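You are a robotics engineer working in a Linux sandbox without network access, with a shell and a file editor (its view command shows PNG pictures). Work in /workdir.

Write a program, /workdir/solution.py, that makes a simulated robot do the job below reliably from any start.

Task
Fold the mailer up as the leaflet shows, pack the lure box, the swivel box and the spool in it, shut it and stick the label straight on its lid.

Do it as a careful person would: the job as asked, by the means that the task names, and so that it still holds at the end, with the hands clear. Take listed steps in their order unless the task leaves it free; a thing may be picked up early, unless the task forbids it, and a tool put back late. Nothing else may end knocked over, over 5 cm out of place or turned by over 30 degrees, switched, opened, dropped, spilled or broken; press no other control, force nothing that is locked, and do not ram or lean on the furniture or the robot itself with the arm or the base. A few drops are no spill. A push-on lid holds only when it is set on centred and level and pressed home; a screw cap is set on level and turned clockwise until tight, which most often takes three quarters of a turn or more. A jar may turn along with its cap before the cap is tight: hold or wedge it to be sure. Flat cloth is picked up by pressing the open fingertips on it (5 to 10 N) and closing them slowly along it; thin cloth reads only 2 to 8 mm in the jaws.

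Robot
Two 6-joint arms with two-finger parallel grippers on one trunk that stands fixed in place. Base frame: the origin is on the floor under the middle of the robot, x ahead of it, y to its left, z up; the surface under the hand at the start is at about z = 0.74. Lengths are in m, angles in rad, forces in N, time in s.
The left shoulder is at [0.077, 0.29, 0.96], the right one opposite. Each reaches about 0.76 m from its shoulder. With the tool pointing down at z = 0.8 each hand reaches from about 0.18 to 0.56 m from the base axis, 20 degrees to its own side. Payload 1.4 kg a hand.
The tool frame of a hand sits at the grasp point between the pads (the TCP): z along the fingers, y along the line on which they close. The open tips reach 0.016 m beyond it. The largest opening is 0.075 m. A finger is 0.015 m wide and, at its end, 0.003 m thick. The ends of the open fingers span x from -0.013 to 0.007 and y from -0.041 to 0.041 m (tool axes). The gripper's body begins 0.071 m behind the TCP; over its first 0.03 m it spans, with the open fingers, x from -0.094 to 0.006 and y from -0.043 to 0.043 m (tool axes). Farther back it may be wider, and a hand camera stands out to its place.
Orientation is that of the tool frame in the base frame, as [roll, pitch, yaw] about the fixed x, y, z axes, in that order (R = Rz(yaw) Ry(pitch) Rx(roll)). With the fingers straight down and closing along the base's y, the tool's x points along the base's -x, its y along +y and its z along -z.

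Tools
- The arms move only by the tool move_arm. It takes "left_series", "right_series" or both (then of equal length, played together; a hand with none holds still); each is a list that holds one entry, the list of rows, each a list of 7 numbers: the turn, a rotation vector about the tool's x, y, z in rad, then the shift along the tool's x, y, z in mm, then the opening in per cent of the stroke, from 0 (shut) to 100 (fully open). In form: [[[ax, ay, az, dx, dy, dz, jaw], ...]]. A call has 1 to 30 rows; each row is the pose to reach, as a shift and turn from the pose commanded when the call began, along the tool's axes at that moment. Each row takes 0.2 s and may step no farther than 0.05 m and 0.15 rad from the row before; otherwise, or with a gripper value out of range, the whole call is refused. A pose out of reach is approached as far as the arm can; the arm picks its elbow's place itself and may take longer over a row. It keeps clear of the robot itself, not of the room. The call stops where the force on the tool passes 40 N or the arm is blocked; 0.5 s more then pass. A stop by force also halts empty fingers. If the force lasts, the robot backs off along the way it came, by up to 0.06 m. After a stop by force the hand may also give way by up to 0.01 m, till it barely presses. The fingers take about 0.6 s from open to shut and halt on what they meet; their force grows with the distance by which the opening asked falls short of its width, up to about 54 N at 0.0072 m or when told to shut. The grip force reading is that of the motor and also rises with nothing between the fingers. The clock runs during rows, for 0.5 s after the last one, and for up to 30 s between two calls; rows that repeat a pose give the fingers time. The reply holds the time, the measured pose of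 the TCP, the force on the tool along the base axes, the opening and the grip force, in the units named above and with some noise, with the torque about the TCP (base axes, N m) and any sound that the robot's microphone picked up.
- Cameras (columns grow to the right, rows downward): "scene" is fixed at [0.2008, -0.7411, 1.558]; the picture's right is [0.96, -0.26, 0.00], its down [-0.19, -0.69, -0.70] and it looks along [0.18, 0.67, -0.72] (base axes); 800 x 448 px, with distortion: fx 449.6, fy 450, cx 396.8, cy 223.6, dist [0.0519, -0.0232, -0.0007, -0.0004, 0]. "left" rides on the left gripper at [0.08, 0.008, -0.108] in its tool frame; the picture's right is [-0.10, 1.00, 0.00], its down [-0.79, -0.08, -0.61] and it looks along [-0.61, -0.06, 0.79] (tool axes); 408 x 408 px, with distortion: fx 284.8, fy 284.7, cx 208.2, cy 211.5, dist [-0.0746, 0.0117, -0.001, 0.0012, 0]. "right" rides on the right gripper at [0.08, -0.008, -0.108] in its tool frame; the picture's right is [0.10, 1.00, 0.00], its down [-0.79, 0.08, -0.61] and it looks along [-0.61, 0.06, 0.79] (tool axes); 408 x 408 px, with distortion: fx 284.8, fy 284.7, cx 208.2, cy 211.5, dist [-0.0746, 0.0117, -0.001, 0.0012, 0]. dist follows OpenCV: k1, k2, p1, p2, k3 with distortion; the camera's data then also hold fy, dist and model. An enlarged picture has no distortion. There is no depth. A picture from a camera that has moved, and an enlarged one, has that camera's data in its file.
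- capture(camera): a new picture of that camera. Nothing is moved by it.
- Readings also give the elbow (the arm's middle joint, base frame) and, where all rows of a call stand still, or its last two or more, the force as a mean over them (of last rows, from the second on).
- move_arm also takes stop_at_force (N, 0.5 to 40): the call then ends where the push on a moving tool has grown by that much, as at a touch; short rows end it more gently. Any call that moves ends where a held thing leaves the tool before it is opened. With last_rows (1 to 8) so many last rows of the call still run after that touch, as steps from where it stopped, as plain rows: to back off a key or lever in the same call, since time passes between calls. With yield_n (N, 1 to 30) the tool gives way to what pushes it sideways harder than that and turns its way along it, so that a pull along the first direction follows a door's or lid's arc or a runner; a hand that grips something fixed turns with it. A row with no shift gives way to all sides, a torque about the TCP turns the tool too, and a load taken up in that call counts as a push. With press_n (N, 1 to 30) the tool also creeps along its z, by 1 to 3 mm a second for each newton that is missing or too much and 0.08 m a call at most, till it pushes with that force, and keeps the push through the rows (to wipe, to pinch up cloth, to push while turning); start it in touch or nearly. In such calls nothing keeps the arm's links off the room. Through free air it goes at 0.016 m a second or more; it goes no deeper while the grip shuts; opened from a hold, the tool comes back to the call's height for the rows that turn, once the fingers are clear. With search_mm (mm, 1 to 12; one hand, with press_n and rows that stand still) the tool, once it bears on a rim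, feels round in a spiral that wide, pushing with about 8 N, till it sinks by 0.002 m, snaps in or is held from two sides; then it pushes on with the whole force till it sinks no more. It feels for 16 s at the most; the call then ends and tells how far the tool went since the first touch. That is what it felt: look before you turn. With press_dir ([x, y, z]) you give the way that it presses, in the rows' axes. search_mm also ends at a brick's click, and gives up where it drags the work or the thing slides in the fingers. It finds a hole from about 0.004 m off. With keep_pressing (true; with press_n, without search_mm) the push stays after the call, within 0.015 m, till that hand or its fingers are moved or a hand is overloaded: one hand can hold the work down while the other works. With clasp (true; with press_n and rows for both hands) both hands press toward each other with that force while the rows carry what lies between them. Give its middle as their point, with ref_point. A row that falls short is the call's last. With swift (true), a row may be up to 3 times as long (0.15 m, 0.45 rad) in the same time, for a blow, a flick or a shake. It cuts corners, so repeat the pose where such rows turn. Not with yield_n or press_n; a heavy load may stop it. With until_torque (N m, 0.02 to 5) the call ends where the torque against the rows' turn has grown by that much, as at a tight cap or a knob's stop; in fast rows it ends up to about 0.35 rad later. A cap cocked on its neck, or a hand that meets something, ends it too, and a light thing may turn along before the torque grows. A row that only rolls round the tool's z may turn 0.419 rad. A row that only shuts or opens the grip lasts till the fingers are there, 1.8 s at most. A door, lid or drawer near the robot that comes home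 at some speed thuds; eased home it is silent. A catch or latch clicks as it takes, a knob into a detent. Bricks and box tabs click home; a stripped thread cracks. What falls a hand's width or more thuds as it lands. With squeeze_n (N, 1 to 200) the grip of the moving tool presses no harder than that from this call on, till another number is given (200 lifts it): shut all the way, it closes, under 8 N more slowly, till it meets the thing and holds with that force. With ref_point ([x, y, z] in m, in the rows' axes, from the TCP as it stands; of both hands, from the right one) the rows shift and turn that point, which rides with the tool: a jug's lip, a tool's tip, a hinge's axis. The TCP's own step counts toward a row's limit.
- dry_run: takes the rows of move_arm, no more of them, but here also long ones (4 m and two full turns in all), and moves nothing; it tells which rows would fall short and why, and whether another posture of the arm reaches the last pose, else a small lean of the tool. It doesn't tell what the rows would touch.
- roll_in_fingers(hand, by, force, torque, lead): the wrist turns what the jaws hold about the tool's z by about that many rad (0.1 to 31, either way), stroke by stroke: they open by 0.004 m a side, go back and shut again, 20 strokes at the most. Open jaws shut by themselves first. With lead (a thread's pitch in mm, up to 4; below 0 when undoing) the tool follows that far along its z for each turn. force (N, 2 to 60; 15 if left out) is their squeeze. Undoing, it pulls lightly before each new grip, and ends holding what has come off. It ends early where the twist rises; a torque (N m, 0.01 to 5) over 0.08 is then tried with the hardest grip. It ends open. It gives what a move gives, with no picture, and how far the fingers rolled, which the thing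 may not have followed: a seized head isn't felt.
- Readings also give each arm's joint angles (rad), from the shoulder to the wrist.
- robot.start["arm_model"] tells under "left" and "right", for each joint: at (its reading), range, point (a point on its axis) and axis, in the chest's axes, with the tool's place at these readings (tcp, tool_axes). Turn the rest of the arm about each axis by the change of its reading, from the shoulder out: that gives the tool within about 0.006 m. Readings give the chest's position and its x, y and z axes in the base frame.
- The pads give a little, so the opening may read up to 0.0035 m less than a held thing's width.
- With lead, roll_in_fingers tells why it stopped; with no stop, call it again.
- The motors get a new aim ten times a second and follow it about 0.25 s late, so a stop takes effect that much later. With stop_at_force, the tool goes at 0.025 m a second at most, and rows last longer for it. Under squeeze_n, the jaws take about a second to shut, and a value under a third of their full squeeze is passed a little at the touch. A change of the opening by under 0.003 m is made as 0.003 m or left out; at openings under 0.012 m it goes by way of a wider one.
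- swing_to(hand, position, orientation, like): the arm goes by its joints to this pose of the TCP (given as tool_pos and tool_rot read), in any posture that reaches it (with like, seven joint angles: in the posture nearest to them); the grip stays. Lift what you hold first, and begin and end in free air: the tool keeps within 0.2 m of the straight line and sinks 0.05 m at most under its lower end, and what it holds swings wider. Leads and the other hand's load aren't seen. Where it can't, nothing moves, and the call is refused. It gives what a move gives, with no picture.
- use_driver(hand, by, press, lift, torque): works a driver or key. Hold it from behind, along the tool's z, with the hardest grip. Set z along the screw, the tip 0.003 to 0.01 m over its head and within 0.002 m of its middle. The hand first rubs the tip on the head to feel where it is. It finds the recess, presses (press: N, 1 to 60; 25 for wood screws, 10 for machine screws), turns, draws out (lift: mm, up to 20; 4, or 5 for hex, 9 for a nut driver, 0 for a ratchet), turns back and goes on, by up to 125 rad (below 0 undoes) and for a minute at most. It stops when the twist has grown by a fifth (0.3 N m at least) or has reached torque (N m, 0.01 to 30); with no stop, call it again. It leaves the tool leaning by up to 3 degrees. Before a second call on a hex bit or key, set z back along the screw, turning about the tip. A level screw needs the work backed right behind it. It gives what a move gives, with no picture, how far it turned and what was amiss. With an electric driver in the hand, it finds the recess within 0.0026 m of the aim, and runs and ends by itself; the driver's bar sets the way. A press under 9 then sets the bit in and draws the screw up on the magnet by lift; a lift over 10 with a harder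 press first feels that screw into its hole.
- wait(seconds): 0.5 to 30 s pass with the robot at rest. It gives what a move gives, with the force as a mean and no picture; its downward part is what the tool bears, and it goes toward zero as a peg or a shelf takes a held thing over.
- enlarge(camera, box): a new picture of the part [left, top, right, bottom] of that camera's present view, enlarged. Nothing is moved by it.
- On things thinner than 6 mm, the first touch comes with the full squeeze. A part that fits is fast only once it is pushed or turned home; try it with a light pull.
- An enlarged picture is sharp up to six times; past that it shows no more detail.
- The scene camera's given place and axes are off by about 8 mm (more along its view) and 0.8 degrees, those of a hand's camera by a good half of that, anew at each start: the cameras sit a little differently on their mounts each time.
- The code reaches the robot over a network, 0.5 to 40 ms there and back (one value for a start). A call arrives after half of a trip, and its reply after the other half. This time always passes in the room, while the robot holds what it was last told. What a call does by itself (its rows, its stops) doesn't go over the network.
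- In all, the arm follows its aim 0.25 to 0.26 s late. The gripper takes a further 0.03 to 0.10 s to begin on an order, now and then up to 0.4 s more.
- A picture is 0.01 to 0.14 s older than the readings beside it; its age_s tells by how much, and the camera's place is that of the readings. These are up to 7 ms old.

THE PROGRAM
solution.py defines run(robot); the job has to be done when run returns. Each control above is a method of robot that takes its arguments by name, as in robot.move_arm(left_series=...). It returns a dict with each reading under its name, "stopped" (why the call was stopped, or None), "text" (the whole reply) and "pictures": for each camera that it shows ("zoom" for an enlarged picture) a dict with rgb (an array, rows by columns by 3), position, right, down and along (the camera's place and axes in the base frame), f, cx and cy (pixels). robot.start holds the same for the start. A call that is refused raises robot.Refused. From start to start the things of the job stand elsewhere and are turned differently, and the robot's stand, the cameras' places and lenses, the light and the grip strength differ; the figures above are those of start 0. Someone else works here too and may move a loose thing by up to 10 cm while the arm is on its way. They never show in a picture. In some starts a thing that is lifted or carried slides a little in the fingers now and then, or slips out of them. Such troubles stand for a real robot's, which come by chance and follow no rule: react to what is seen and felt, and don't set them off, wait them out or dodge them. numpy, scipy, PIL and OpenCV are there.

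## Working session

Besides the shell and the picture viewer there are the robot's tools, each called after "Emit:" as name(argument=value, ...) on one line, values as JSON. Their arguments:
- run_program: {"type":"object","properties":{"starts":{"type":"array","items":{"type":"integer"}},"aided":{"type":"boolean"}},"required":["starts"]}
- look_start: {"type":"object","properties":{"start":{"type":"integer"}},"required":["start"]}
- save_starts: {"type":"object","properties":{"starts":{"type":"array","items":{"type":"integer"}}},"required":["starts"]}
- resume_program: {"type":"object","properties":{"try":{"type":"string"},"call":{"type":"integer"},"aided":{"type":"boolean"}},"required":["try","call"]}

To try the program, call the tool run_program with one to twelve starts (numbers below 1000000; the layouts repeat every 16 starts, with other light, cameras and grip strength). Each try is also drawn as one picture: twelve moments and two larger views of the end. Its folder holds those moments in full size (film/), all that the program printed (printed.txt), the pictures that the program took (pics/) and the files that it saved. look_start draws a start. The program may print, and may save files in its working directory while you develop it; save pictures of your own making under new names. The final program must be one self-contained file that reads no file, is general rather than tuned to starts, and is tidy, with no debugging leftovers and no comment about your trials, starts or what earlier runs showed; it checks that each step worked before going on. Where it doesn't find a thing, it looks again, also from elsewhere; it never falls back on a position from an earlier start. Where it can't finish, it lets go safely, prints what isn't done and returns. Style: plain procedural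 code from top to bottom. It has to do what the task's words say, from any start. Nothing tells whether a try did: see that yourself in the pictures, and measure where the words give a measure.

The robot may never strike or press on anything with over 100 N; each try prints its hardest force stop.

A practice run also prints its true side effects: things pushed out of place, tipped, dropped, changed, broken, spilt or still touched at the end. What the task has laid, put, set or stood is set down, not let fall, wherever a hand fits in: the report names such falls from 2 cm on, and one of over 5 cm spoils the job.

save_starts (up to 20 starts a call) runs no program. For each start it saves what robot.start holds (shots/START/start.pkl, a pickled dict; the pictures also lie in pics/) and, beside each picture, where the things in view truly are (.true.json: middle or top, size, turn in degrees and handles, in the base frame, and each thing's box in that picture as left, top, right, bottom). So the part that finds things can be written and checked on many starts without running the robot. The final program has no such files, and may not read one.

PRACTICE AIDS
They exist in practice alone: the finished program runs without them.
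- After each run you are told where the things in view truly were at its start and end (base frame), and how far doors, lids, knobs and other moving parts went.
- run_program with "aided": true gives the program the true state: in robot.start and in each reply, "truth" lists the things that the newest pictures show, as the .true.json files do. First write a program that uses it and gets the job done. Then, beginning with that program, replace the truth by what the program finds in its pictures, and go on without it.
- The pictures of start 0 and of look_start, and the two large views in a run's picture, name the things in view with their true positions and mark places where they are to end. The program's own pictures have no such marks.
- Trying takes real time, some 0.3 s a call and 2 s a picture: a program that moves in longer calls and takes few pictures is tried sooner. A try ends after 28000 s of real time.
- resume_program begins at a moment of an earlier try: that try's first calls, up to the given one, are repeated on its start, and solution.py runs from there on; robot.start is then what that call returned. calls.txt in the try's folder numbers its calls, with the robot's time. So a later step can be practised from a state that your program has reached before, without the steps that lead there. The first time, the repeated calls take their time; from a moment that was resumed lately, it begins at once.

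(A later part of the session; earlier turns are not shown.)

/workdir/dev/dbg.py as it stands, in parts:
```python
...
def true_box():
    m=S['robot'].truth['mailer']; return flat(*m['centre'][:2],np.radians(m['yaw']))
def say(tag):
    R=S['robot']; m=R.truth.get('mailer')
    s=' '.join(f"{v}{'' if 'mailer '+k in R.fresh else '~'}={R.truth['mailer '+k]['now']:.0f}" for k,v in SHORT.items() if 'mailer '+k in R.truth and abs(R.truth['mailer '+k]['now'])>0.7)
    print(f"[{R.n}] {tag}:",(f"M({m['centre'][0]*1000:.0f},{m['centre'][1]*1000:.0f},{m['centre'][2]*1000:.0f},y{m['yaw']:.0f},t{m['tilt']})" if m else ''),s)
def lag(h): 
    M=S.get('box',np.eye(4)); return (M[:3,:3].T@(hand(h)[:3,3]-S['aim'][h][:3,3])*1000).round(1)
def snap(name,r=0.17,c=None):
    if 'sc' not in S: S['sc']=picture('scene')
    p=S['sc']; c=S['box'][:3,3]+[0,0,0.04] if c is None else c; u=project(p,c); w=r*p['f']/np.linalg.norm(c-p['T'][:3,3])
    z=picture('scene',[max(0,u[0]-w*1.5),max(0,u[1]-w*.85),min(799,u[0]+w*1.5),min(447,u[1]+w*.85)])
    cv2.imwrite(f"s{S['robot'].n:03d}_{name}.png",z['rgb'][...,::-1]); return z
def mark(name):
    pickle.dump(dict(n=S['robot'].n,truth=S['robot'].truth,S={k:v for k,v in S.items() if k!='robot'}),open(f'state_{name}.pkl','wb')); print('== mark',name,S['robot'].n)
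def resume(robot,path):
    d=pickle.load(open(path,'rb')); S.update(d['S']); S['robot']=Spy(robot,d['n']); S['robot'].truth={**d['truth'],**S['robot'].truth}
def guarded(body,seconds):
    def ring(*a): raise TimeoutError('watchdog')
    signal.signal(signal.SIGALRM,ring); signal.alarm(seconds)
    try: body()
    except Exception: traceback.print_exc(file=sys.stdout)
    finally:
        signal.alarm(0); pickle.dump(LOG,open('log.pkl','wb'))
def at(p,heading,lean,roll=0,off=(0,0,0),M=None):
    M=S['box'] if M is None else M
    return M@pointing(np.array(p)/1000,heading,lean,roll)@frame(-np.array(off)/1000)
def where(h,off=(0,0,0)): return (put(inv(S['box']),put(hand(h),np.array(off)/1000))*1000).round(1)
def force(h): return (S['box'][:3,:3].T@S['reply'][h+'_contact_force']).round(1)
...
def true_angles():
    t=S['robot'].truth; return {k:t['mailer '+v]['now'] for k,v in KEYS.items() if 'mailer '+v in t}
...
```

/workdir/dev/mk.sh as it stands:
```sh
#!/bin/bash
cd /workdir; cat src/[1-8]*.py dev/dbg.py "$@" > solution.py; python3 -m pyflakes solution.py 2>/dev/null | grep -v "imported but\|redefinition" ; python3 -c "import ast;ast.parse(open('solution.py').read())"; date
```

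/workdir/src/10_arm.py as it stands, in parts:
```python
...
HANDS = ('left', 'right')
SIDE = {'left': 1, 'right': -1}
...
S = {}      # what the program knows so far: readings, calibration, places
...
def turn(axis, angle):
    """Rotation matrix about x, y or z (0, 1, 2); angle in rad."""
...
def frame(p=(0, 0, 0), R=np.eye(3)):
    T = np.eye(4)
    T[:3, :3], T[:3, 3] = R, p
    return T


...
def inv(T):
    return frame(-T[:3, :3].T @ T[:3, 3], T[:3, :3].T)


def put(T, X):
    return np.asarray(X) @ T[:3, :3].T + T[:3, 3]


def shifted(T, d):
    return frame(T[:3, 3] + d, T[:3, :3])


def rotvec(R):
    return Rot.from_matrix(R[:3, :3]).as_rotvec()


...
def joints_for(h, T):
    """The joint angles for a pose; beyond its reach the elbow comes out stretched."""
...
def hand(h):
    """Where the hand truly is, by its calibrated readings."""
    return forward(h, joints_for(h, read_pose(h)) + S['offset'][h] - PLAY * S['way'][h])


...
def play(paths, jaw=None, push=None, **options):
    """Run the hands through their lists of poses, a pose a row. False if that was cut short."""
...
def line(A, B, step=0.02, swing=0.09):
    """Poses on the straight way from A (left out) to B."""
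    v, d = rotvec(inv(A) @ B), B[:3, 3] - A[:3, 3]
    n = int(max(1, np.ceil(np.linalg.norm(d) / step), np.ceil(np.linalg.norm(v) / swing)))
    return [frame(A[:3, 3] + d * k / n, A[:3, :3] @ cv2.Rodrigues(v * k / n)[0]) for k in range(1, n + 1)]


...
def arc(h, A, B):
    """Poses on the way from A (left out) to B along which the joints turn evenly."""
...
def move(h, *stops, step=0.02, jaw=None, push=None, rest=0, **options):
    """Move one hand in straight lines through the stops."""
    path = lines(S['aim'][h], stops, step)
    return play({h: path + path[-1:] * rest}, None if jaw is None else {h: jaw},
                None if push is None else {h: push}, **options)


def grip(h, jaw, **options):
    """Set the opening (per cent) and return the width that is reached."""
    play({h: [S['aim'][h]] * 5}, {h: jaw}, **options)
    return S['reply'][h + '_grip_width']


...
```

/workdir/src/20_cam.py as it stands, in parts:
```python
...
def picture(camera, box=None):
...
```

```bash
cd /workdir; cat > dev/e14.py <<'E'
def run(robot):
    def body():
        resume(robot,'/workdir/runs/019_start0/state_curl.pkl')
        R=S['box'][:3,:3]; lean=10; X=-55; r=73
        def ang(): picture('left'); a=true_angles(); return a['front'],S['robot'].truth['mailer']['tilt']
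        def go(*p,push=None,step=0.015,w=37.5,**k): move('left',*[at(q,90,lean,-90,(0,-w,0)) for q in p],step=step,rest=2,push=push,**k)
        w=lambda:(0,-S['reply']['left_grip_width']*500,0)
        def swing(a0,a1,F,d=5):
            th=np.radians(np.arange(a0,a1+0.1,d))
            play({'left':[at([X,-47.5-r*np.cos(t),z0+r*np.sin(t)],90,lean,-90,(0,-29.5,0)) for t in th]},push={'left':[R@[0,F*np.cos(t),-F*np.sin(t)] for t in th]})
            print('  held',a1,ang(),where('left',w()),force('left'))
        H=at([150,-10,4],180,25,-90)
        move('right',shifted(S['aim']['right'],[0,0,0.02]),shifted(H,[0,0,0.02]),H,push=[0,0,0]); move('right',H,push=[0,0,-10],rest=2)
        play({'left':arc('left',S['aim']['left'],at([X,-100,80],90,lean,-90,(0,-37.5,0)))},{'left':100})
        e=-120.5
        go([X,e-6,20],[X,e-6,8],jaw=100); print(where('left',w())); go([X,e-6,-1.5],step=0.003); print('down',where('left',w()),force('left'))
        grip('left',79); print('closed',where('left',w()),force('left'),S['reply']['left_grip_width']); picture('left')
        z0=where('left',w())[2]
        go([X,e,z0-1],w=29.5,push=R@[0,5,0]); print('pushed',where('left',w()),force('left'))
        swing(0,8,5,2); swing(8,16,5,2); swing(16,32,5,4); swing(32,52,5); swing(52,77,5)
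        go([X,-100,85],push=[0,0,0],w=29.5); a=ang(); print('free',a)
        if a[0]<15: return
        mark('front')
        grip('left',0)
        def P(t,r=62): t=np.radians(t); return at([X,-47.5-r*np.cos(t)-4*np.sin(t),1.5+r*np.sin(t)],90,15,-90)
        a=a[0]-15
        move('left',P(a+10,100),P(a,90),P(a))
        for t in (70,90,110,130,150,170):
            move('left',*[P(u) for u in np.arange(a,t+1,5)],rest=1); h=ang()
            a=max(10,h[0]-75)
            move('left',*[P(u) for u in np.arange(t,a-1,-7)],rest=1); print(t,'held',h,'free',ang())
        snap('wall'); S['robot'].wait(seconds=25); print('later',ang()); say('end')
        mark('wall')
    guarded(body,500)
E
dev/mk.sh dev/e14.py
```

```text
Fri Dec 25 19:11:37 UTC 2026
```

Emit:
resume_program(try="019_start0", call=96, aided=true)

```text
start 0: the program ran to its end; ended at 179 s after 20 calls; force stops 0; side effects: tackle mailer right side is still touched; picture: runs/020_start0/film.png
truly, at the start (base frame, m): mailer middle [0.403, -0.021, 0.741], turned -100.0 degrees; lure box middle [0.64, 0.154, 0.748], turned 14.0 degrees; mailer inside top [0.407, -0.022, 0.743], turned -100.0 degrees; swivel box middle [0.357, 0.381, 0.748], turned -87.0 degrees; spool middle [0.608, 0.283, 0.748], turned -90.0 degrees; label middle [0.443, -0.424, 0.815], turned -69.0 degrees; mailer left front ear middle [0.34, 0.102, 0.741], turned to -0.0 degrees (shut 90.0, open 0.0); mailer right front ear middle [0.303, -0.116, 0.741], turned to -0.0 degrees (shut 90.0, open 0.0); mailer front wall middle [0.32, -0.007, 0.741], turned to -0.0 degrees (shut 90.0, open 0.0); mailer left outer wall middle [0.425, 0.107, 0.741], turned to -0.0 degrees (shut 90.0, open 0.0); mailer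 left wall top middle [0.432, 0.147, 0.741], turned to 0.0 degrees (shut 90.0, open 0.0); mailer left inner wall middle [0.438, 0.185, 0.741], turned to 0.0 degrees (shut 90.0, open 0.0); mailer right outer wall middle [0.381, -0.149, 0.741], turned to -0.0 degrees (shut 90.0, open 0.0); mailer right wall top middle [0.374, -0.188, 0.741], turned to 0.0 degrees (shut 90.0, open 0.0); mailer right inner wall middle [0.368, -0.227, 0.741], turned to 0.0 degrees (shut 90.0, open 0.0); mailer left back ear middle [0.503, 0.074, 0.741], turned to 0.0 degrees (shut 90.0, open 0.0)
truly, at the end (base frame, m): mailer middle [0.41, -0.024, 0.742], turned -103.0 degrees; lure box middle [0.64, 0.154, 0.748], turned 14.0 degrees; mailer inside top [0.414, -0.025, 0.743], turned -103.0 degrees; spool middle [0.608, 0.283, 0.748], turned -90.0 degrees; label middle [0.443, -0.424, 0.815], turned -69.0 degrees; mailer right wall top middle [0.373, -0.19, 0.741], turned to 0.5 degrees (shut 90.0, open 0.0); mailer right outer wall middle [0.381, -0.151, 0.741], turned to -0.0 degrees (shut 90.0, open 0.0); mailer right inner wall middle [0.364, -0.228, 0.742], turned to -0.0 degrees (shut 90.0, open 0.0); mailer right front ear middle [0.305, -0.114, 0.742], turned to 0.9 degrees (shut 90.0, open 0.0); mailer right back ear middle [0.466, -0.15, 0.742], turned to 0.9 degrees (shut 90.0, open 0.0); mailer front wall middle [0.328, -0.006, 0.742], turned to 0.7 degrees (shut 90.0, open 0.0); mailer left front ear middle [0.354, 0.102, 0.742], turned to -0.1 degrees (shut 90.0, open 0.0); mailer left outer wall middle [0.438, 0.103, 0.742], turned to -0.0 degrees (shut 90.0, open 0.0); mailer right lid wing middle [0.547, -0.166, 0.742], turned to 1.0 degrees (shut 90.0, open 0.0);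 mailer back wall middle [0.492, -0.043, 0.742], turned to -0.0 degrees (shut 90.0, open 0.0); mailer left inner wall middle [0.455, 0.175, 0.761], turned to 2.9 degrees (shut 90.0, open 0.0)
truly, parts that move: mailer left front ear turns from 90 (shut) to 0 (open) degrees: -0 at the start, -0.1 to 5.7 on the way, -0.1 at the end; mailer right front ear turns from 90 (shut) to 0 (open) degrees: -0 at the start, -0 to 4.4 on the way, 0.9 at the end; mailer front wall turns from 90 (shut) to 0 (open) degrees: -0 at the start, -0 to 4.2 on the way, 0.7 at the end; mailer left outer wall turns from 90 (shut) to 0 (open) degrees: -0 at the start, -0 to 6.9 on the way, -0 at the end; mailer left wall top turns from 90 (shut) to 0 (open) degrees: 0 at the start, 0 to 58.9 on the way, 25.1 at the end; mailer left inner wall turns from 90 (shut) to 0 (open) degrees: 0 at the start, 0 to 17.4 on the way, 2.9 at the end; mailer right outer wall turns from 90 (shut) to 0 (open) degrees: -0 at the start, -0 to 5.3 on the way, -0 at the end; mailer right wall top turns from 90 (shut) to 0 (open) degrees: 0 at the start, 0 to 0.5 on the way, 0.5 at the end
[ -57.1 -127.4    6.3]
down [ -56.1 -127.3    0.9] [0.1 0.1 5.2]
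closed [ -56.5 -120.4    0.7] [-0.5  0.2  5. ] 0.0589
pushed [ -59.7 -111.7    2.4] [-1.1 -3.3 -2.2]
  held 8 (2.6, 3) [ -59.7 -109.     9.6] [-1.  -2.7 -3.8]
  held 16 (4.2, 5) [ -58.9 -108.6   18.3] [-1.  -2.  -3.7]
  held 32 (0.7, 0) [-47.  -87.5  39.7] [-0.7 -0.5 -2.8]
  held 52 (0.7, 0) [-50.1 -81.   53.5] [-2.8 -4.4  0.7]
  held 77 (0.7, 0) [-54.1 -67.1  60.8] [-3.4 -5.5  0.1]
free (0.7, 0)
```

```bash
cd /workdir; cat >> dev/dbg.py <<'E'
def two(p,heading,lean,side,roll,off=(0,0,0)):
    """lean toward heading, then lean by side (deg) toward heading+90"""
    R=turn(2,np.radians(heading))@turn(1,-np.radians(lean))@turn(0,np.radians(side))@turn(2,np.radians(roll))@np.diag([-1.0,1,-1])
    return S['box']@frame(np.array(p)/1000,R)@frame(-np.array(off)/1000)
E
cat > dev/e14.py <<'E'
def run(robot):
    def body():
        resume(robot,'/workdir/runs/019_start0/state_curl.pkl')
        R=S['box'][:3,:3]; X=-25; r=73
        def ang(): picture('left'); a=true_angles(); return a['front'],S['robot'].truth['mailer']['tilt']
        L=lambda q,w:two(q,90,10,-15,-90,(5,-w,0))
        def go(*p,push=None,step=0.015,w=37.5,**k): move('left',*[L(q,w) for q in p],step=step,rest=2,push=push,**k)
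        w=lambda:(5,-S['reply']['left_grip_width']*500,0)
        def swing(a0,a1,F,d=5):
            th=np.radians(np.arange(a0,a1+0.1,d))
            play({'left':[L([X,-47.5-r*np.cos(t),z0+r*np.sin(t)],29.5) for t in th]},push={'left':[R@[0,F*np.cos(t)+2*np.sin(t),-F*np.sin(t)+2*np.cos(t)*min(1,t/.4)] for t in th]})
            print('  held',a1,ang(),where('left',w()),force('left'))
        def hold(x,y):
            H=at([x,y,4],180,45,-90)
            move('right',shifted(S['aim']['right'],[0,0,0.02]),push=[0,0,0]); move('right',shifted(H,[0,0,0.02]),H); move('right',H,push=[0,0,-12],rest=2); print('hold',where('right'))
        play({'left':arc('left',S['aim']['left'],L([X-30,-100,80],37.5))},{'left':100})
        move('right',shifted(S['aim']['right'],[0,0,0.02]),push=[0,0,0]); move('right',at([60,0,30],180,45,-90),at([60,0,6],180,45,-90)); move('right',S['aim']['right'],push=[0,0,-2]); 
        hold(0,-25)
        X=-45; e=-120.5
        go([X,e-6,20],[X,e-6,8],jaw=100); print(where('left',w())); go([X,e-6,-1.5],step=0.003); print('down',where('left',w()),force('left'))
        grip('left',79); print('closed',where('left',w()),force('left'),S['reply']['left_grip_width']); picture('left')
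        z0=where('left',w())[2]
        go([X,e,z0-1],w=29.5,push=R@[0,5,0]); print('pushed',where('left',w()),force('left'))
        swing(0,8,5,2); swing(8,16,5,2); swing(16,32,5,4); swing(32,52,5); swing(52,77,5)
        go([X,-100,85],push=[0,0,0],w=29.5); a=ang(); print('free',a)
        if a[0]<15: return
        mark('front')
        grip('left',0); hold(0,20)
        def P(t,r=62): t=np.radians(t); return L([X,-47.5-r*np.cos(t)-4*np.sin(t),1.5+r*np.sin(t)],0)
        a=a[0]-15
        move('left',P(a+10,100),P(a,90),P(a))
        for t in (80,100,120,140,160,180):
            if t==160: move('right',at([150,20,50],180,45,-90),push=[0,0,0])
            move('left',*[P(u) for u in np.arange(a,t+1,5)],rest=1); h=ang()
            a=max(10,h[0]-70)
            move('left',*[P(u) for u in np.arange(t,a-1,-7)],rest=1); print(t,'held',h,'free',ang())
        snap('wall'); S['robot'].wait(seconds=25); print('later',ang()); say('end')
        mark('wall')
    guarded(body,500)
E
dev/mk.sh dev/e14.py
```

```text
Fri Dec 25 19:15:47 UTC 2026
```

Emit:
resume_program(try="019_start0", call=96, aided=true)

```text
start 0: the program ran to its end; ended at 183 s after 24 calls; force stops 0; side effects: tackle mailer is still touched; picture: runs/021_start0/film.png
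truly, at the start (base frame, m): mailer middle [0.403, -0.021, 0.741], turned -100.0 degrees; lure box middle [0.64, 0.154, 0.748], turned 14.0 degrees; mailer inside top [0.407, -0.022, 0.743], turned -100.0 degrees; swivel box middle [0.357, 0.381, 0.748], turned -87.0 degrees; spool middle [0.608, 0.283, 0.748], turned -90.0 degrees; label middle [0.443, -0.424, 0.815], turned -69.0 degrees; mailer left front ear middle [0.34, 0.102, 0.741], turned to -0.0 degrees (shut 90.0, open 0.0); mailer right front ear middle [0.303, -0.116, 0.741], turned to -0.0 degrees (shut 90.0, open 0.0); mailer front wall middle [0.32, -0.007, 0.741], turned to -0.0 degrees (shut 90.0, open 0.0); mailer left outer wall middle [0.425, 0.107, 0.741], turned to -0.0 degrees (shut 90.0, open 0.0); mailer left wall top middle [0.432, 0.147, 0.741], turned to 0.0 degrees (shut 90.0, open 0.0); mailer left inner wall middle [0.438, 0.185, 0.741], turned to 0.0 degrees (shut 90.0, open 0.0); mailer right outer wall middle [0.381, -0.149, 0.741], turned to -0.0 degrees (shut 90.0, open 0.0); mailer right wall top middle [0.374, -0.188, 0.741], turned to 0.0 degrees (shut 90.0, open 0.0); mailer right inner wall middle [0.368, -0.227, 0.741], turned to 0.0 degrees (shut 90.0, open 0.0); mailer left back ear middle [0.503, 0.074, 0.741], turned to 0.0 degrees (shut 90.0, open 0.0)
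truly, at the end (base frame, m): mailer middle [0.402, -0.022, 0.741], turned -100.0 degrees; lure box middle [0.64, 0.154, 0.748], turned 14.0 degrees; mailer inside top [0.406, -0.022, 0.743], turned -100.0 degrees; swivel box middle [0.357, 0.381, 0.748], turned -87.0 degrees; spool middle [0.608, 0.283, 0.748], turned -90.0 degrees; label middle [0.443, -0.424, 0.815], turned -69.0 degrees; mailer front wall middle [0.319, -0.007, 0.742], turned to 0.1 degrees (shut 90.0, open 0.0); mailer back wall middle [0.485, -0.036, 0.741], turned to -0.0 degrees (shut 90.0, open 0.0); mailer right front ear middle [0.301, -0.116, 0.742], turned to 0.0 degrees (shut 90.0, open 0.0); mailer right outer wall middle [0.379, -0.15, 0.742], turned to 0.2 degrees (shut 90.0, open 0.0); mailer left front ear middle [0.339, 0.102, 0.742], turned to 0.0 degrees (shut 90.0, open 0.0); mailer left outer wall middle [0.424, 0.107, 0.741], turned to 0.0 degrees (shut 90.0, open 0.0); mailer right back ear middle [0.464, -0.145, 0.742], turned to 0.1 degrees (shut 90.0, open 0.0); mailer left back ear middle [0.502, 0.073, 0.742], turned to 0.0 degrees (shut 90.0, open 0.0); mailer right wall top middle [0.372, -0.189, 0.742], turned to -0.0 degrees (shut 90.0, open 0.0); mailer left wall top middle [0.431, 0.146, 0.743], turned to 25.1 degrees (shut 90.0, open 0.0)
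truly, parts that move: mailer left front ear turns from 90 (shut) to 0 (open) degrees: -0 at the start, -0.1 to -0 on the way, 0 at the end; mailer right front ear turns from 90 (shut) to 0 (open) degrees: -0 at the start, -0 to -0 on the way, 0 at the end; mailer front wall turns from 90 (shut) to 0 (open) degrees: -0 at the start, -0 to 7.6 on the way, 0.1 at the end; mailer left outer wall turns from 90 (shut) to 0 (open) degrees: -0 at the start, -0 to -0 on the way, 0 at the end; mailer left wall top turns from 90 (shut) to 0 (open) degrees: 0 at the start, 0 to 25.2 on the way, 25.1 at the end; mailer left inner wall turns from 90 (shut) to 0 (open) degrees: 0 at the start, 0 to 3.1 on the way, 3.1 at the end; mailer right outer wall turns from 90 (shut) to 0 (open) degrees: -0 at the start, -0 to 0.2 on the way, 0.2 at the end; mailer right wall top turns from 90 (shut) to 0 (open) degrees: 0 at the start, 0 to 0 on the way, -0 at the end
hold [ -0.7 -25.6   1.7]
[ -46.3 -126.6    6.3]
down [ -46.  -126.5    1. ] [-0.6 -0.5  6.1]
closed [ -46.4 -120.8    0.9] [-1.3 -0.1  6.7] 0.0589
pushed [ -47.1 -118.3    2.1] [-0.6 -4.7 -3. ]
  held 8 (7.6, 0) [ -47.3 -117.9    9.6] [ 0.1 -5.2 -4.1]
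  held 16 (0.1, 0) [-36.1 -83.1  33.1] [-0.4 -0.3 -2.5]
  held 32 (0.1, 0) [-36.3 -76.5  48.3] [ 0.5 -0.9 -3.3]
  held 52 (0.1, 0) [-40.9 -67.6  61.7] [-2.3 -4.7  0.6]
  held 77 (0.1, 0) [-46.1 -54.7  65.1] [-2.3 -4.7 -1. ]
free (0.1, 0)
```

```bash
cd /workdir; cat >> dev/dbg.py <<'E'
def both(stops,step=0.02,rest=1,**k):
    paths={h:[] for h in stops}; cur={h:S['aim'][h] for h in stops}
    for i in range(len(next(iter(stops.values())))):
        n=max(len(line(cur[h],stops[h][i],step)) for h in stops)
        for h in stops:
            A,B=cur[h],stops[h][i]; v,d=rotvec(inv(A)@B),B[:3,3]-A[:3,3]
            paths[h]+=[frame(A[:3,3]+d*j/n,A[:3,:3]@cv2.Rodrigues(v*j/n)[0]) for j in range(1,n+1)]; cur[h]=B
    return play({h:p+p[-1:]*rest for h,p in paths.items()},**k)
def rebox(): picture('scene'); S['box']=shifted(true_box(),[-0.003,-0.0035,0])
E
cat > dev/e15.py <<'E'
def run(robot):
    def body():
        resume(robot,'/workdir/runs/010_start0/state_cal.pkl')
        P=lambda h,y,z:at([-SIDE[h]*152,y,z],90-SIDE[h]*60,12,SIDE[h]*30)
        play({h:arc(h,S['aim'][h],P(h,66,40)) for h in HANDS},{h:0 for h in HANDS})
        both({h:[P(h,66,8)] for h in HANDS}); both({h:[P(h,66,-1)] for h in HANDS},step=0.004); print([where(h) for h in HANDS])
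        for y in (40,15,-5):
            both({h:[P(h,y,-1)] for h in HANDS},step=0.008); print([where(h) for h in HANDS],end=' '); picture('left'); say('push')
        both({h:[P(h,10,30)] for h in HANDS}); rebox(); say('pushed')
        R=S['box'][:3,:3]; X=-45
        def ang(): picture('left'); a=true_angles(); return a['front'],S['robot'].truth['mailer']['tilt']
        def hold(x,y):
            H=at([x,y,2],180,45,-90)
            move('right',shifted(S['aim']['right'],[0,0,0.02]),push=[0,0,0]); move('right',shifted(H,[0,0,0.02]),H); move('right',H,push=[0,0,-14],rest=2); print('hold',where('right'))
        L=lambda q:two(q,90,12,-15,-90)
        play({'left':arc('left',S['aim']['left'],L([X,-70,70]))})
        hold(10,-20)
        move('left',L([X,-129,30]),L([X,-129,-14]),L([X,-118,-12]),step=0.008); print(hand('left')[:3,3],where('left'))
        mark('under')
        def P(t,r=62): t=np.radians(t); return L([X,-47.5-r*np.cos(t)-4*np.sin(t),1.5+r*np.sin(t)])
        a=-5
        for t in (30,60,90,120,145,170,200):
            if t==120: hold(10,25)
            if t==170: move('right',at([150,20,50],180,45,-90),push=[0,0,0])
            move('left',*[P(u) for u in np.arange(a,min(t,185)+1,5)],rest=1,push=[0,0,-8 if t==200 else 0]); h=ang(); f=force('left'); l=lag('left')
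            a=max(-5,h[0]-90)
            move('left',*[P(u) for u in np.arange(min(t,175),a-1,-7)],rest=1,push=[0,0,0]); print(t,'held',h,f,l,'free',ang())
            if h[0]<5: return
        snap('wall'); S['robot'].wait(seconds=25); print('later',ang()); say('end')
        mark('wall')
    guarded(body,500)
E
dev/mk.sh dev/e15.py
```

```text
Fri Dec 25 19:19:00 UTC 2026
```

Emit:
resume_program(try="010_start0", call=36, aided=true)

```text
start 0: the program ran to its end; ended at 99 s after 22 calls; force stops 0; side effects: tackle mailer is still touched; tackle mailer front is still touched; picture: runs/022_start0/film.png
truly, at the start (base frame, m): mailer middle [0.403, -0.021, 0.741], turned -100.0 degrees; lure box middle [0.64, 0.154, 0.748], turned 14.0 degrees; mailer inside top [0.407, -0.022, 0.743], turned -100.0 degrees; swivel box middle [0.357, 0.381, 0.748], turned -87.0 degrees; spool middle [0.608, 0.283, 0.748], turned -90.0 degrees; label middle [0.443, -0.424, 0.815], turned -69.0 degrees; mailer left front ear middle [0.34, 0.102, 0.741], turned to -0.0 degrees (shut 90.0, open 0.0); mailer right front ear middle [0.303, -0.116, 0.741], turned to -0.0 degrees (shut 90.0, open 0.0); mailer front wall middle [0.32, -0.007, 0.741], turned to -0.0 degrees (shut 90.0, open 0.0); mailer left outer wall middle [0.425, 0.107, 0.741], turned to -0.0 degrees (shut 90.0, open 0.0); mailer left wall top middle [0.432, 0.147, 0.741], turned to 0.0 degrees (shut 90.0, open 0.0); mailer left inner wall middle [0.438, 0.185, 0.741], turned to 0.0 degrees (shut 90.0, open 0.0); mailer right outer wall middle [0.381, -0.149, 0.741], turned to -0.0 degrees (shut 90.0, open 0.0); mailer right wall top middle [0.374, -0.188, 0.741], turned to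 0.0 degrees (shut 90.0, open 0.0); mailer right inner wall middle [0.368, -0.227, 0.741], turned to 0.0 degrees (shut 90.0, open 0.0); mailer left back ear middle [0.503, 0.074, 0.741], turned to 0.0 degrees (shut 90.0, open 0.0)
truly, at the end (base frame, m): mailer middle [0.347, -0.009, 0.742], turned -100.0 degrees; lure box middle [0.64, 0.154, 0.748], turned 14.0 degrees; mailer inside top [0.351, -0.01, 0.743], turned -100.0 degrees; swivel box middle [0.357, 0.381, 0.748], turned -87.0 degrees; spool middle [0.608, 0.283, 0.748], turned -90.0 degrees; label middle [0.443, -0.424, 0.815], turned -69.0 degrees; mailer front wall middle [0.264, 0.005, 0.741], turned to -1.4 degrees (shut 90.0, open 0.0); mailer left front ear middle [0.285, 0.114, 0.742], turned to 0.6 degrees (shut 90.0, open 0.0); mailer right front ear middle [0.247, -0.104, 0.741], turned to 0.1 degrees (shut 90.0, open 0.0); mailer back wall middle [0.43, -0.023, 0.742], turned to 0.1 degrees (shut 90.0, open 0.0); mailer right outer wall middle [0.325, -0.137, 0.742], turned to 0.2 degrees (shut 90.0, open 0.0); mailer right back ear middle [0.409, -0.132, 0.741], turned to 0.2 degrees (shut 90.0, open 0.0); mailer left outer wall middle [0.369, 0.119, 0.742], turned to 0.0 degrees (shut 90.0, open 0.0); mailer right wall top middle [0.318, -0.176, 0.742], turned to 0.1 degrees (shut 90.0, open 0.0); mailer left wall top middle [0.376, 0.158, 0.742], turned to 0.0 degrees (shut 90.0, open 0.0); mailer left back ear middle [0.447, 0.086, 0.742], turned to 0.0 degrees (shut 90.0, open 0.0)
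truly, parts that move: mailer left front ear turns from 90 (shut) to 0 (open) degrees: -0 at the start, -0 to 0.6 on the way, 0.6 at the end; mailer right front ear turns from 90 (shut) to 0 (open) degrees: -0 at the start, -0 to 0.1 on the way, 0.1 at the end; mailer front wall turns from 90 (shut) to 0 (open) degrees: -0 at the start, -1.4 to -0 on the way, -1.4 at the end; mailer left outer wall turns from 90 (shut) to 0 (open) degrees: -0 at the start, -0 to -0 on the way, 0 at the end; mailer left wall top turns from 90 (shut) to 0 (open) degrees: 0 at the start, 0 to 0 on the way, 0 at the end; mailer left inner wall turns from 90 (shut) to 0 (open) degrees: 0 at the start, 0 to 0 on the way, 0 at the end; mailer right outer wall turns from 90 (shut) to 0 (open) degrees: -0 at the start, -0 to 0.2 on the way, 0.2 at the end; mailer right wall top turns from 90 (shut) to 0 (open) degrees: 0 at the start, 0 to 0.1 on the way, 0.1 at the end
[array([-149.8,   64.4,    1.2]), array([152.2,  59.5,   0.9])]
[array([-151.4,   41.4,    0.7]), array([149.9,  44.5,   1. ])] [41] push: M(390,-19,742,y-99,t0) 
[array([-152.3,   16.4,    0.6]), array([151. ,  19.5,   1.1])] [43] push: M(366,-15,742,y-99,t0) 
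[array([-153.3,   -1.7,    0.3]), array([151.3,  -0.5,   1.1])] [45] push: M(348,-12,742,y-99,t0) 
[47] pushed: M(346,-11,742,y-100,t0) 
hold [ 10.4 -21.9   1.9]
  ! 52 None ["left hand out of reach, approached as far as the arm can: row 9 (row 9: the arm would meet the robot's body; short by 0.008 m and 0.0 rad)"]
[0.23  0.053 0.773] [ -46.9 -123.    33.4]
== mark under 53
  ! 54 None ["left hand out of reach, approached as far as the arm can: row 1 (row 1: the arm would meet the robot's body; short by 0.014 m and 0.017 rad)"]
30 held (0.0, 0) [0.3 0.7 0.1] [0. 0. 0.] free (-1.4, 0)
```

```bash
cd /workdir; sed -i 's/for y in (40,15,-5):/for y in (15,):/; s/\[P(h,10,30)\]/[P(h,28,30)]/; s/two(q,90,12,-15,-90)/two(q,90,8,-15,-90)/; s/L(\[X,-129,30\]),L(\[X,-129,-14\]),L(\[X,-118,-12\])/L([X,-128,30]),L([X,-128,-14]),L([X,-117,-12])/' dev/e15.py; sed -i 's/        a=-5$/        a=0/; s/a=max(-5,h\[0\]-90)/a=max(0,h[0]-90)/' dev/e15.py; dev/mk.sh dev/e15.py
```

```text
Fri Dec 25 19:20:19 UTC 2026
```

Emit:
resume_program(try="010_start0", call=36, aided=true)

```text
start 0: the program ran to its end; ended at 98 s after 16 calls; force stops 0; side effects: tackle mailer is still touched; tackle mailer front is still touched; picture: runs/023_start0/film.png
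truly, at the start (base frame, m): mailer middle [0.403, -0.021, 0.741], turned -100.0 degrees; lure box middle [0.64, 0.154, 0.748], turned 14.0 degrees; mailer inside top [0.407, -0.022, 0.743], turned -100.0 degrees; swivel box middle [0.357, 0.381, 0.748], turned -87.0 degrees; spool middle [0.608, 0.283, 0.748], turned -90.0 degrees; label middle [0.443, -0.424, 0.815], turned -69.0 degrees; mailer left front ear middle [0.34, 0.102, 0.741], turned to -0.0 degrees (shut 90.0, open 0.0); mailer right front ear middle [0.303, -0.116, 0.741], turned to -0.0 degrees (shut 90.0, open 0.0); mailer front wall middle [0.32, -0.007, 0.741], turned to -0.0 degrees (shut 90.0, open 0.0); mailer left outer wall middle [0.425, 0.107, 0.741], turned to -0.0 degrees (shut 90.0, open 0.0); mailer left wall top middle [0.432, 0.147, 0.741], turned to 0.0 degrees (shut 90.0, open 0.0); mailer left inner wall middle [0.438, 0.185, 0.741], turned to 0.0 degrees (shut 90.0, open 0.0); mailer right outer wall middle [0.381, -0.149, 0.741], turned to -0.0 degrees (shut 90.0, open 0.0); mailer right wall top middle [0.374, -0.188, 0.741], turned to 0.0 degrees (shut 90.0, open 0.0); mailer right inner wall middle [0.368, -0.227, 0.741], turned to 0.0 degrees (shut 90.0, open 0.0); mailer left back ear middle [0.503, 0.074, 0.741], turned to 0.0 degrees (shut 90.0, open 0.0)
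truly, at the end (base frame, m): mailer middle [0.366, -0.012, 0.741], turned -99.0 degrees; lure box middle [0.64, 0.154, 0.748], turned 14.0 degrees; mailer inside top [0.37, -0.012, 0.743], turned -99.0 degrees; swivel box middle [0.357, 0.381, 0.748], turned -87.0 degrees; spool middle [0.608, 0.283, 0.748], turned -90.0 degrees; label middle [0.443, -0.424, 0.815], turned -69.0 degrees; mailer front wall middle [0.284, 0.002, 0.741], turned to -0.0 degrees (shut 90.0, open 0.0); mailer left front ear middle [0.303, 0.111, 0.742], turned to 0.2 degrees (shut 90.0, open 0.0); mailer right front ear middle [0.267, -0.107, 0.741], turned to 0.0 degrees (shut 90.0, open 0.0); mailer right outer wall middle [0.345, -0.14, 0.742], turned to 0.0 degrees (shut 90.0, open 0.0); mailer back wall middle [0.449, -0.025, 0.741], turned to -0.0 degrees (shut 90.0, open 0.0); mailer right back ear middle [0.43, -0.134, 0.742], turned to 0.0 degrees (shut 90.0, open 0.0); mailer left outer wall middle [0.388, 0.117, 0.741], turned to 0.0 degrees (shut 90.0, open 0.0); mailer right wall top middle [0.339, -0.179, 0.742], turned to 0.0 degrees (shut 90.0, open 0.0); mailer left wall top middle [0.394, 0.156, 0.742], turned to 0.0 degrees (shut 90.0, open 0.0); mailer left back ear middle [0.466, 0.084, 0.742], turned to 0.0 degrees (shut 90.0, open 0.0)
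truly, parts that move: mailer left front ear turns from 90 (shut) to 0 (open) degrees: -0 at the start, -0 to 0.2 on the way, 0.2 at the end; mailer right front ear turns from 90 (shut) to 0 (open) degrees: -0 at the start, -0 to -0 on the way, 0 at the end; mailer front wall turns from 90 (shut) to 0 (open) degrees: -0 at the start, -0 to 0.7 on the way, -0 at the end; mailer left outer wall turns from 90 (shut) to 0 (open) degrees: -0 at the start, -0 to -0 on the way, 0 at the end; mailer left wall top turns from 90 (shut) to 0 (open) degrees: 0 at the start, 0 to 0.1 on the way, 0 at the end; mailer left inner wall turns from 90 (shut) to 0 (open) degrees: 0 at the start, 0 to 0 on the way, 0 at the end; mailer right outer wall turns from 90 (shut) to 0 (open) degrees: -0 at the start, -0 to -0 on the way, 0 at the end; mailer right wall top turns from 90 (shut) to 0 (open) degrees: 0 at the start, 0 to 0 on the way, 0 at the end
[array([-149.7,   65. ,    1.2]), array([151.3,  62.1,   0.9])]
[array([-152.5,   16.7,    0.6]), array([150.8,  20.3,   1. ])] [41] push: M(367,-15,742,y-99,t0) 
[43] pushed: M(365,-15,741,y-99,t0) 
hold [  9.6 -21.6   1.8]
[0.25  0.045 0.726] [ -44.8 -120.3  -13.7]
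== mark under 48
30 held (0.7, 0) [ 0.7 -1.5 -2.9] [ 4.2 -2.6 -0.8] free (-0.0, 0)
```

```bash
cd /workdir; cat > dev/e16.py <<'E'
def run(robot):
    def body():
        resume(robot,'/workdir/runs/023_start0/state_under.pkl')
        R=S['box'][:3,:3]; X=-45
        def ang(): picture('left'); a=true_angles(); return a['front'],S['robot'].truth['mailer']['tilt']
        def hold(x,y):
            H=at([x,y,2],180,45,-90)
            move('right',shifted(S['aim']['right'],[0,0,0.02]),push=[0,0,0]); move('right',shifted(H,[0,0,0.02]),H); move('right',H,push=[0,0,-14],rest=2); print('hold',where('right'))
        L=lambda q:two(q,90,8,-15,-90)
        def P(t):
            u=np.radians(min(t,68)); t=np.radians(t)
            if t<=u: return L([X,-47.5-73*np.cos(t)+15*0.375-3,1.5+73*np.sin(t)-15*.927])
            return L([X,-47.5-58*np.cos(t)-4*np.sin(t),1.5+58*np.sin(t)-4*min(0,np.cos(t))])
        def F(t,V,N):
            N=N*np.clip((70-t)/40,0,1); V=V*min(1,t/20); t=np.radians(t)
            return R@[0,N*np.cos(t)+V*np.sin(t),-N*np.sin(t)+V*np.cos(t)]
        move('left',P(0),push=F(0,0,5),rest=2)
        a=0
        for t in (15,30,60): 
            ts=np.arange(a,t+1,3); play({'left':[P(u) for u in ts]+[P(t)]},push={'left':[F(u,3,5) for u in ts]}); print(t,ang(),force('left'),lag('left')); a=t
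        for t in (75,90,120,145,170,200):
            if t==120: hold(10,25)
            if t==170: move('right',at([150,20,50],180,45,-90),push=[0,0,0])
            ts=np.arange(a,min(t,180)+1,5); play({'left':[P(u) for u in ts]+[P(ts[-1])]},push={'left':[F(u,3 if t<200 else 10,0) for u in ts]}); h=ang(); f=force('left'); l=lag('left')
            a=max(10,h[0]-90)
            move('left',*[P(u) for u in np.arange(min(t,175),a-1,-7)],rest=1,push=[0,0,0]); print(t,'held',h,f,l,'free',ang(),force('left'))
            if h[0]<5: return
        snap('wall'); S['robot'].wait(seconds=25); print('later',ang()); say('end')
        mark('wall')
    guarded(body,500)
E
dev/mk.sh dev/e16.py
```

```text
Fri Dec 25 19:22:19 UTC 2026
```

Emit:
resume_program(try="023_start0", call=48, aided=true)

```text
start 0: the program ran to its end; ended at 189 s after 40 calls; force stops 0; side effects: tackle mailer front is still touched; picture: runs/024_start0/film.png
truly, at the start (base frame, m): mailer middle [0.403, -0.021, 0.741], turned -100.0 degrees; lure box middle [0.64, 0.154, 0.748], turned 14.0 degrees; mailer inside top [0.407, -0.022, 0.743], turned -100.0 degrees; swivel box middle [0.357, 0.381, 0.748], turned -87.0 degrees; spool middle [0.608, 0.283, 0.748], turned -90.0 degrees; label middle [0.443, -0.424, 0.815], turned -69.0 degrees; mailer left front ear middle [0.34, 0.102, 0.741], turned to -0.0 degrees (shut 90.0, open 0.0); mailer right front ear middle [0.303, -0.116, 0.741], turned to -0.0 degrees (shut 90.0, open 0.0); mailer front wall middle [0.32, -0.007, 0.741], turned to -0.0 degrees (shut 90.0, open 0.0); mailer left outer wall middle [0.425, 0.107, 0.741], turned to -0.0 degrees (shut 90.0, open 0.0); mailer left wall top middle [0.432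, 0.147, 0.741], turned to 0.0 degrees (shut 90.0, open 0.0); mailer left inner wall middle [0.438, 0.185, 0.741], turned to 0.0 degrees (shut 90.0, open 0.0); mailer right outer wall middle [0.381, -0.149, 0.741], turned to -0.0 degrees (shut 90.0, open 0.0); mailer right wall top middle [0.374, -0.188, 0.741], turned to 0.0 degrees (shut 90.0, open 0.0); mailer right inner wall middle [0.368, -0.227, 0.741], turned to 0.0 degrees (shut 90.0, open 0.0); mailer left back ear middle [0.503, 0.074, 0.741], turned to 0.0 degrees (shut 90.0, open 0.0)
truly, at the end (base frame, m): mailer middle [0.355, -0.029, 0.77], turned -89.0 degrees; mailer inside top [0.357, -0.029, 0.774], turned -89.0 degrees; swivel box middle [0.357, 0.381, 0.748], turned -87.0 degrees; spool middle [0.608, 0.283, 0.748], turned -90.0 degrees; label middle [0.443, -0.424, 0.815], turned -69.0 degrees; mailer left front ear middle [0.279, 0.08, 0.743], turned to 1.2 degrees (shut 90.0, open 0.0); mailer right outer wall middle [0.358, -0.159, 0.77], turned to -0.0 degrees (shut 90.0, open 0.0); mailer right wall top middle [0.359, -0.199, 0.77], turned to -0.0 degrees (shut 90.0, open 0.0); mailer right back ear middle [0.424, -0.138, 0.819], turned to 0.2 degrees (shut 90.0, open 0.0); mailer right inner wall middle [0.359, -0.237, 0.77], turned to -0.0 degrees (shut 90.0, open 0.0); mailer front wall middle [0.28, -0.03, 0.743], turned to 37.7 degrees (shut 90.0, open 0.0); mailer left outer wall middle [0.352, 0.101, 0.77], turned to 0.0 degrees (shut 90.0, open 0.0); mailer right front ear middle [0.284, -0.141, 0.743], turned to 0.5 degrees (shut 90.0, open 0.0); mailer left wall top middle [0.351, 0.141, 0.77], turned to -0.0 degrees (shut 90.0, open 0.0); mailer right lid wing middle [0.491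, -0.134, 0.867], turned to 0.0 degrees (shut 90.0, open 0.0); mailer left inner wall middle [0.35, 0.18, 0.77], turned to -0.0 degrees (shut 90.0, open 0.0)
truly, parts that move: mailer left front ear turns from 90 (shut) to 0 (open) degrees: -0 at the start, -3.1 to 1.3 on the way, 1.2 at the end; mailer right front ear turns from 90 (shut) to 0 (open) degrees: -0 at the start, -3.1 to 0.5 on the way, 0.5 at the end; mailer front wall turns from 90 (shut) to 0 (open) degrees: -0 at the start, -0 to 136.5 on the way, 37.7 at the end; mailer left outer wall turns from 90 (shut) to 0 (open) degrees: -0 at the start, -0 to 1.3 on the way, 0 at the end; mailer left wall top turns from 90 (shut) to 0 (open) degrees: 0 at the start, -0.1 to 0.1 on the way, -0 at the end; mailer left inner wall turns from 90 (shut) to 0 (open) degrees: 0 at the start, 0 to 0 on the way, -0 at the end; mailer right outer wall turns from 90 (shut) to 0 (open) degrees: -0 at the start, -0 to 0.5 on the way, -0 at the end; mailer right wall top turns from 90 (shut) to 0 (open) degrees: 0 at the start, 0 to 0 on the way, -0 at the end
15 (13.9, 0) [-0.3 -5.4 -5.8] [-0.6 -1.  -2.4]
30 (26.7, 0) [ 0.1 -5.9 -4.3] [-1.2 -1.3 -2.5]
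60 (54.3, 0) [-1.6 -7.8  0.1] [-1.4 -6.1 -3.4]
75 held (69.2, 0) [-2.2 -7.6  1. ] [-0.5 -4.2  0.2] free (27.4, 0) [-0.3  0.8  1.7]
90 held (86.9, 0) [-1.7 -5.8 -0.4] [5.1 2.3 1.1] free (42.5, 0) [-0.5  0.   2.1]
hold [11.7 23.4  0.4]
120 held (114.2, 0) [-1.2 -5.8  2.1] [6.6 0.8 1.4] free (57.4, 0) [0.3 0.9 2.3]
145 held (136.5, 0) [-1.1 -7.6  4.5] [ 5.4 -0.   3.6] free (70.6, 0) [ 0.8  3.3 -0.4]
170 held (73.6, 0) [-1.6 -4.6  2.4] [-1.3 -3.  -7.1] free (70.6, 0) [-0.6  0.5  2.2]
200 held (38.5, 39) [-1.4 -0.2 11.3] [-5.7 -4.1 -2.7] free (37.7, 36) [-1.1  0.9  1.4]
later (37.7, 36)
[88] end: M(355,-29,770,y-89,t36) F=38 lfe=1
== mark wall 88
```

```bash
cd /workdir
cat > dev/fitarm.py <<'E'
import pickle,sys
exec(open('/workdir/src/10_arm.py').read())
rec=pickle.load(open('/workdir/dev/probe1.pkl','rb'))
def pts(h,T):
    q=joints_for(h,T); s=SIDE[h]; R=turn(2,-s*q[0]); p=np.array([0.06,0.3*s,0.96])+R@[0.02,0,0]; J=[]
    for a,l in ((q[1],[0,0,.264]),(q[2]-np.pi/2,[.245,0,.06]),(q[3],[.074,0,0])):
        R=R@turn(1,a); p=p+R@l; J.append(p)
    return dict(body=put(T,[-0.044,0,-0.10]),mid=put(T,[-0.044,0,-0.14]),W=J[2],J4=J[1],cam=put(T,[0.085,0,-0.125]))
for Tr,p,f in rec:
    k=(f[0]-1) if f else len(p)-1
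    out=[]
    for T in (p[k-1],p[k]):
        a,b=pts('left',T),pts('right',Tr)
        out.append([np.linalg.norm(a[i]-b[j]) for i,j in (('body','body'),('mid','mid'),('W','W'),('J4','J4'),('cam','cam'))]+[min(np.linalg.norm(a['cam']-b['body']),np.linalg.norm(b['cam']-a['body']))])
    print('fail' if f else 'ok  ',np.round(np.array(out[1])*1000))
E
python3 dev/fitarm.py
```

```text
fail [134. 134. 135. 137. 143. 183.]
fail [145. 144. 144. 146. 293. 177.]
fail [110. 121. 132. 137. 126. 170.]
fail [ 86. 106. 129. 138. 106. 156.]
fail [ 81. 112. 145. 159. 107. 154.]
fail [103. 121. 141. 155. 253. 141.]
ok   [ 70. 110. 155. 200.  93. 142.]
fail [ 99. 119. 140. 155. 119. 164.]
fail [ 86. 103. 123. 131. 239. 127.]
fail [ 74. 104. 136. 156. 101. 154.]
fail [ 58.  98. 139. 165.  89. 147.]
ok   [ 52. 100. 150. 184.  86. 143.]
fail [ 61.  91. 129. 157. 206. 105.]
ok   [ 90. 150. 214. 263. 129. 165.]
fail [111. 121. 132. 148. 246. 127.]
fail [115. 126. 137. 150. 375. 244.]
fail [ 91. 109. 130. 146. 230. 114.]
fail [ 80. 107. 137. 153. 220. 106.]
fail [ 75. 106. 144. 164. 207. 100.]
fail [ 71. 101. 134. 155. 327. 200.]
fail [ 91. 124. 172. 211. 188. 107.]
```

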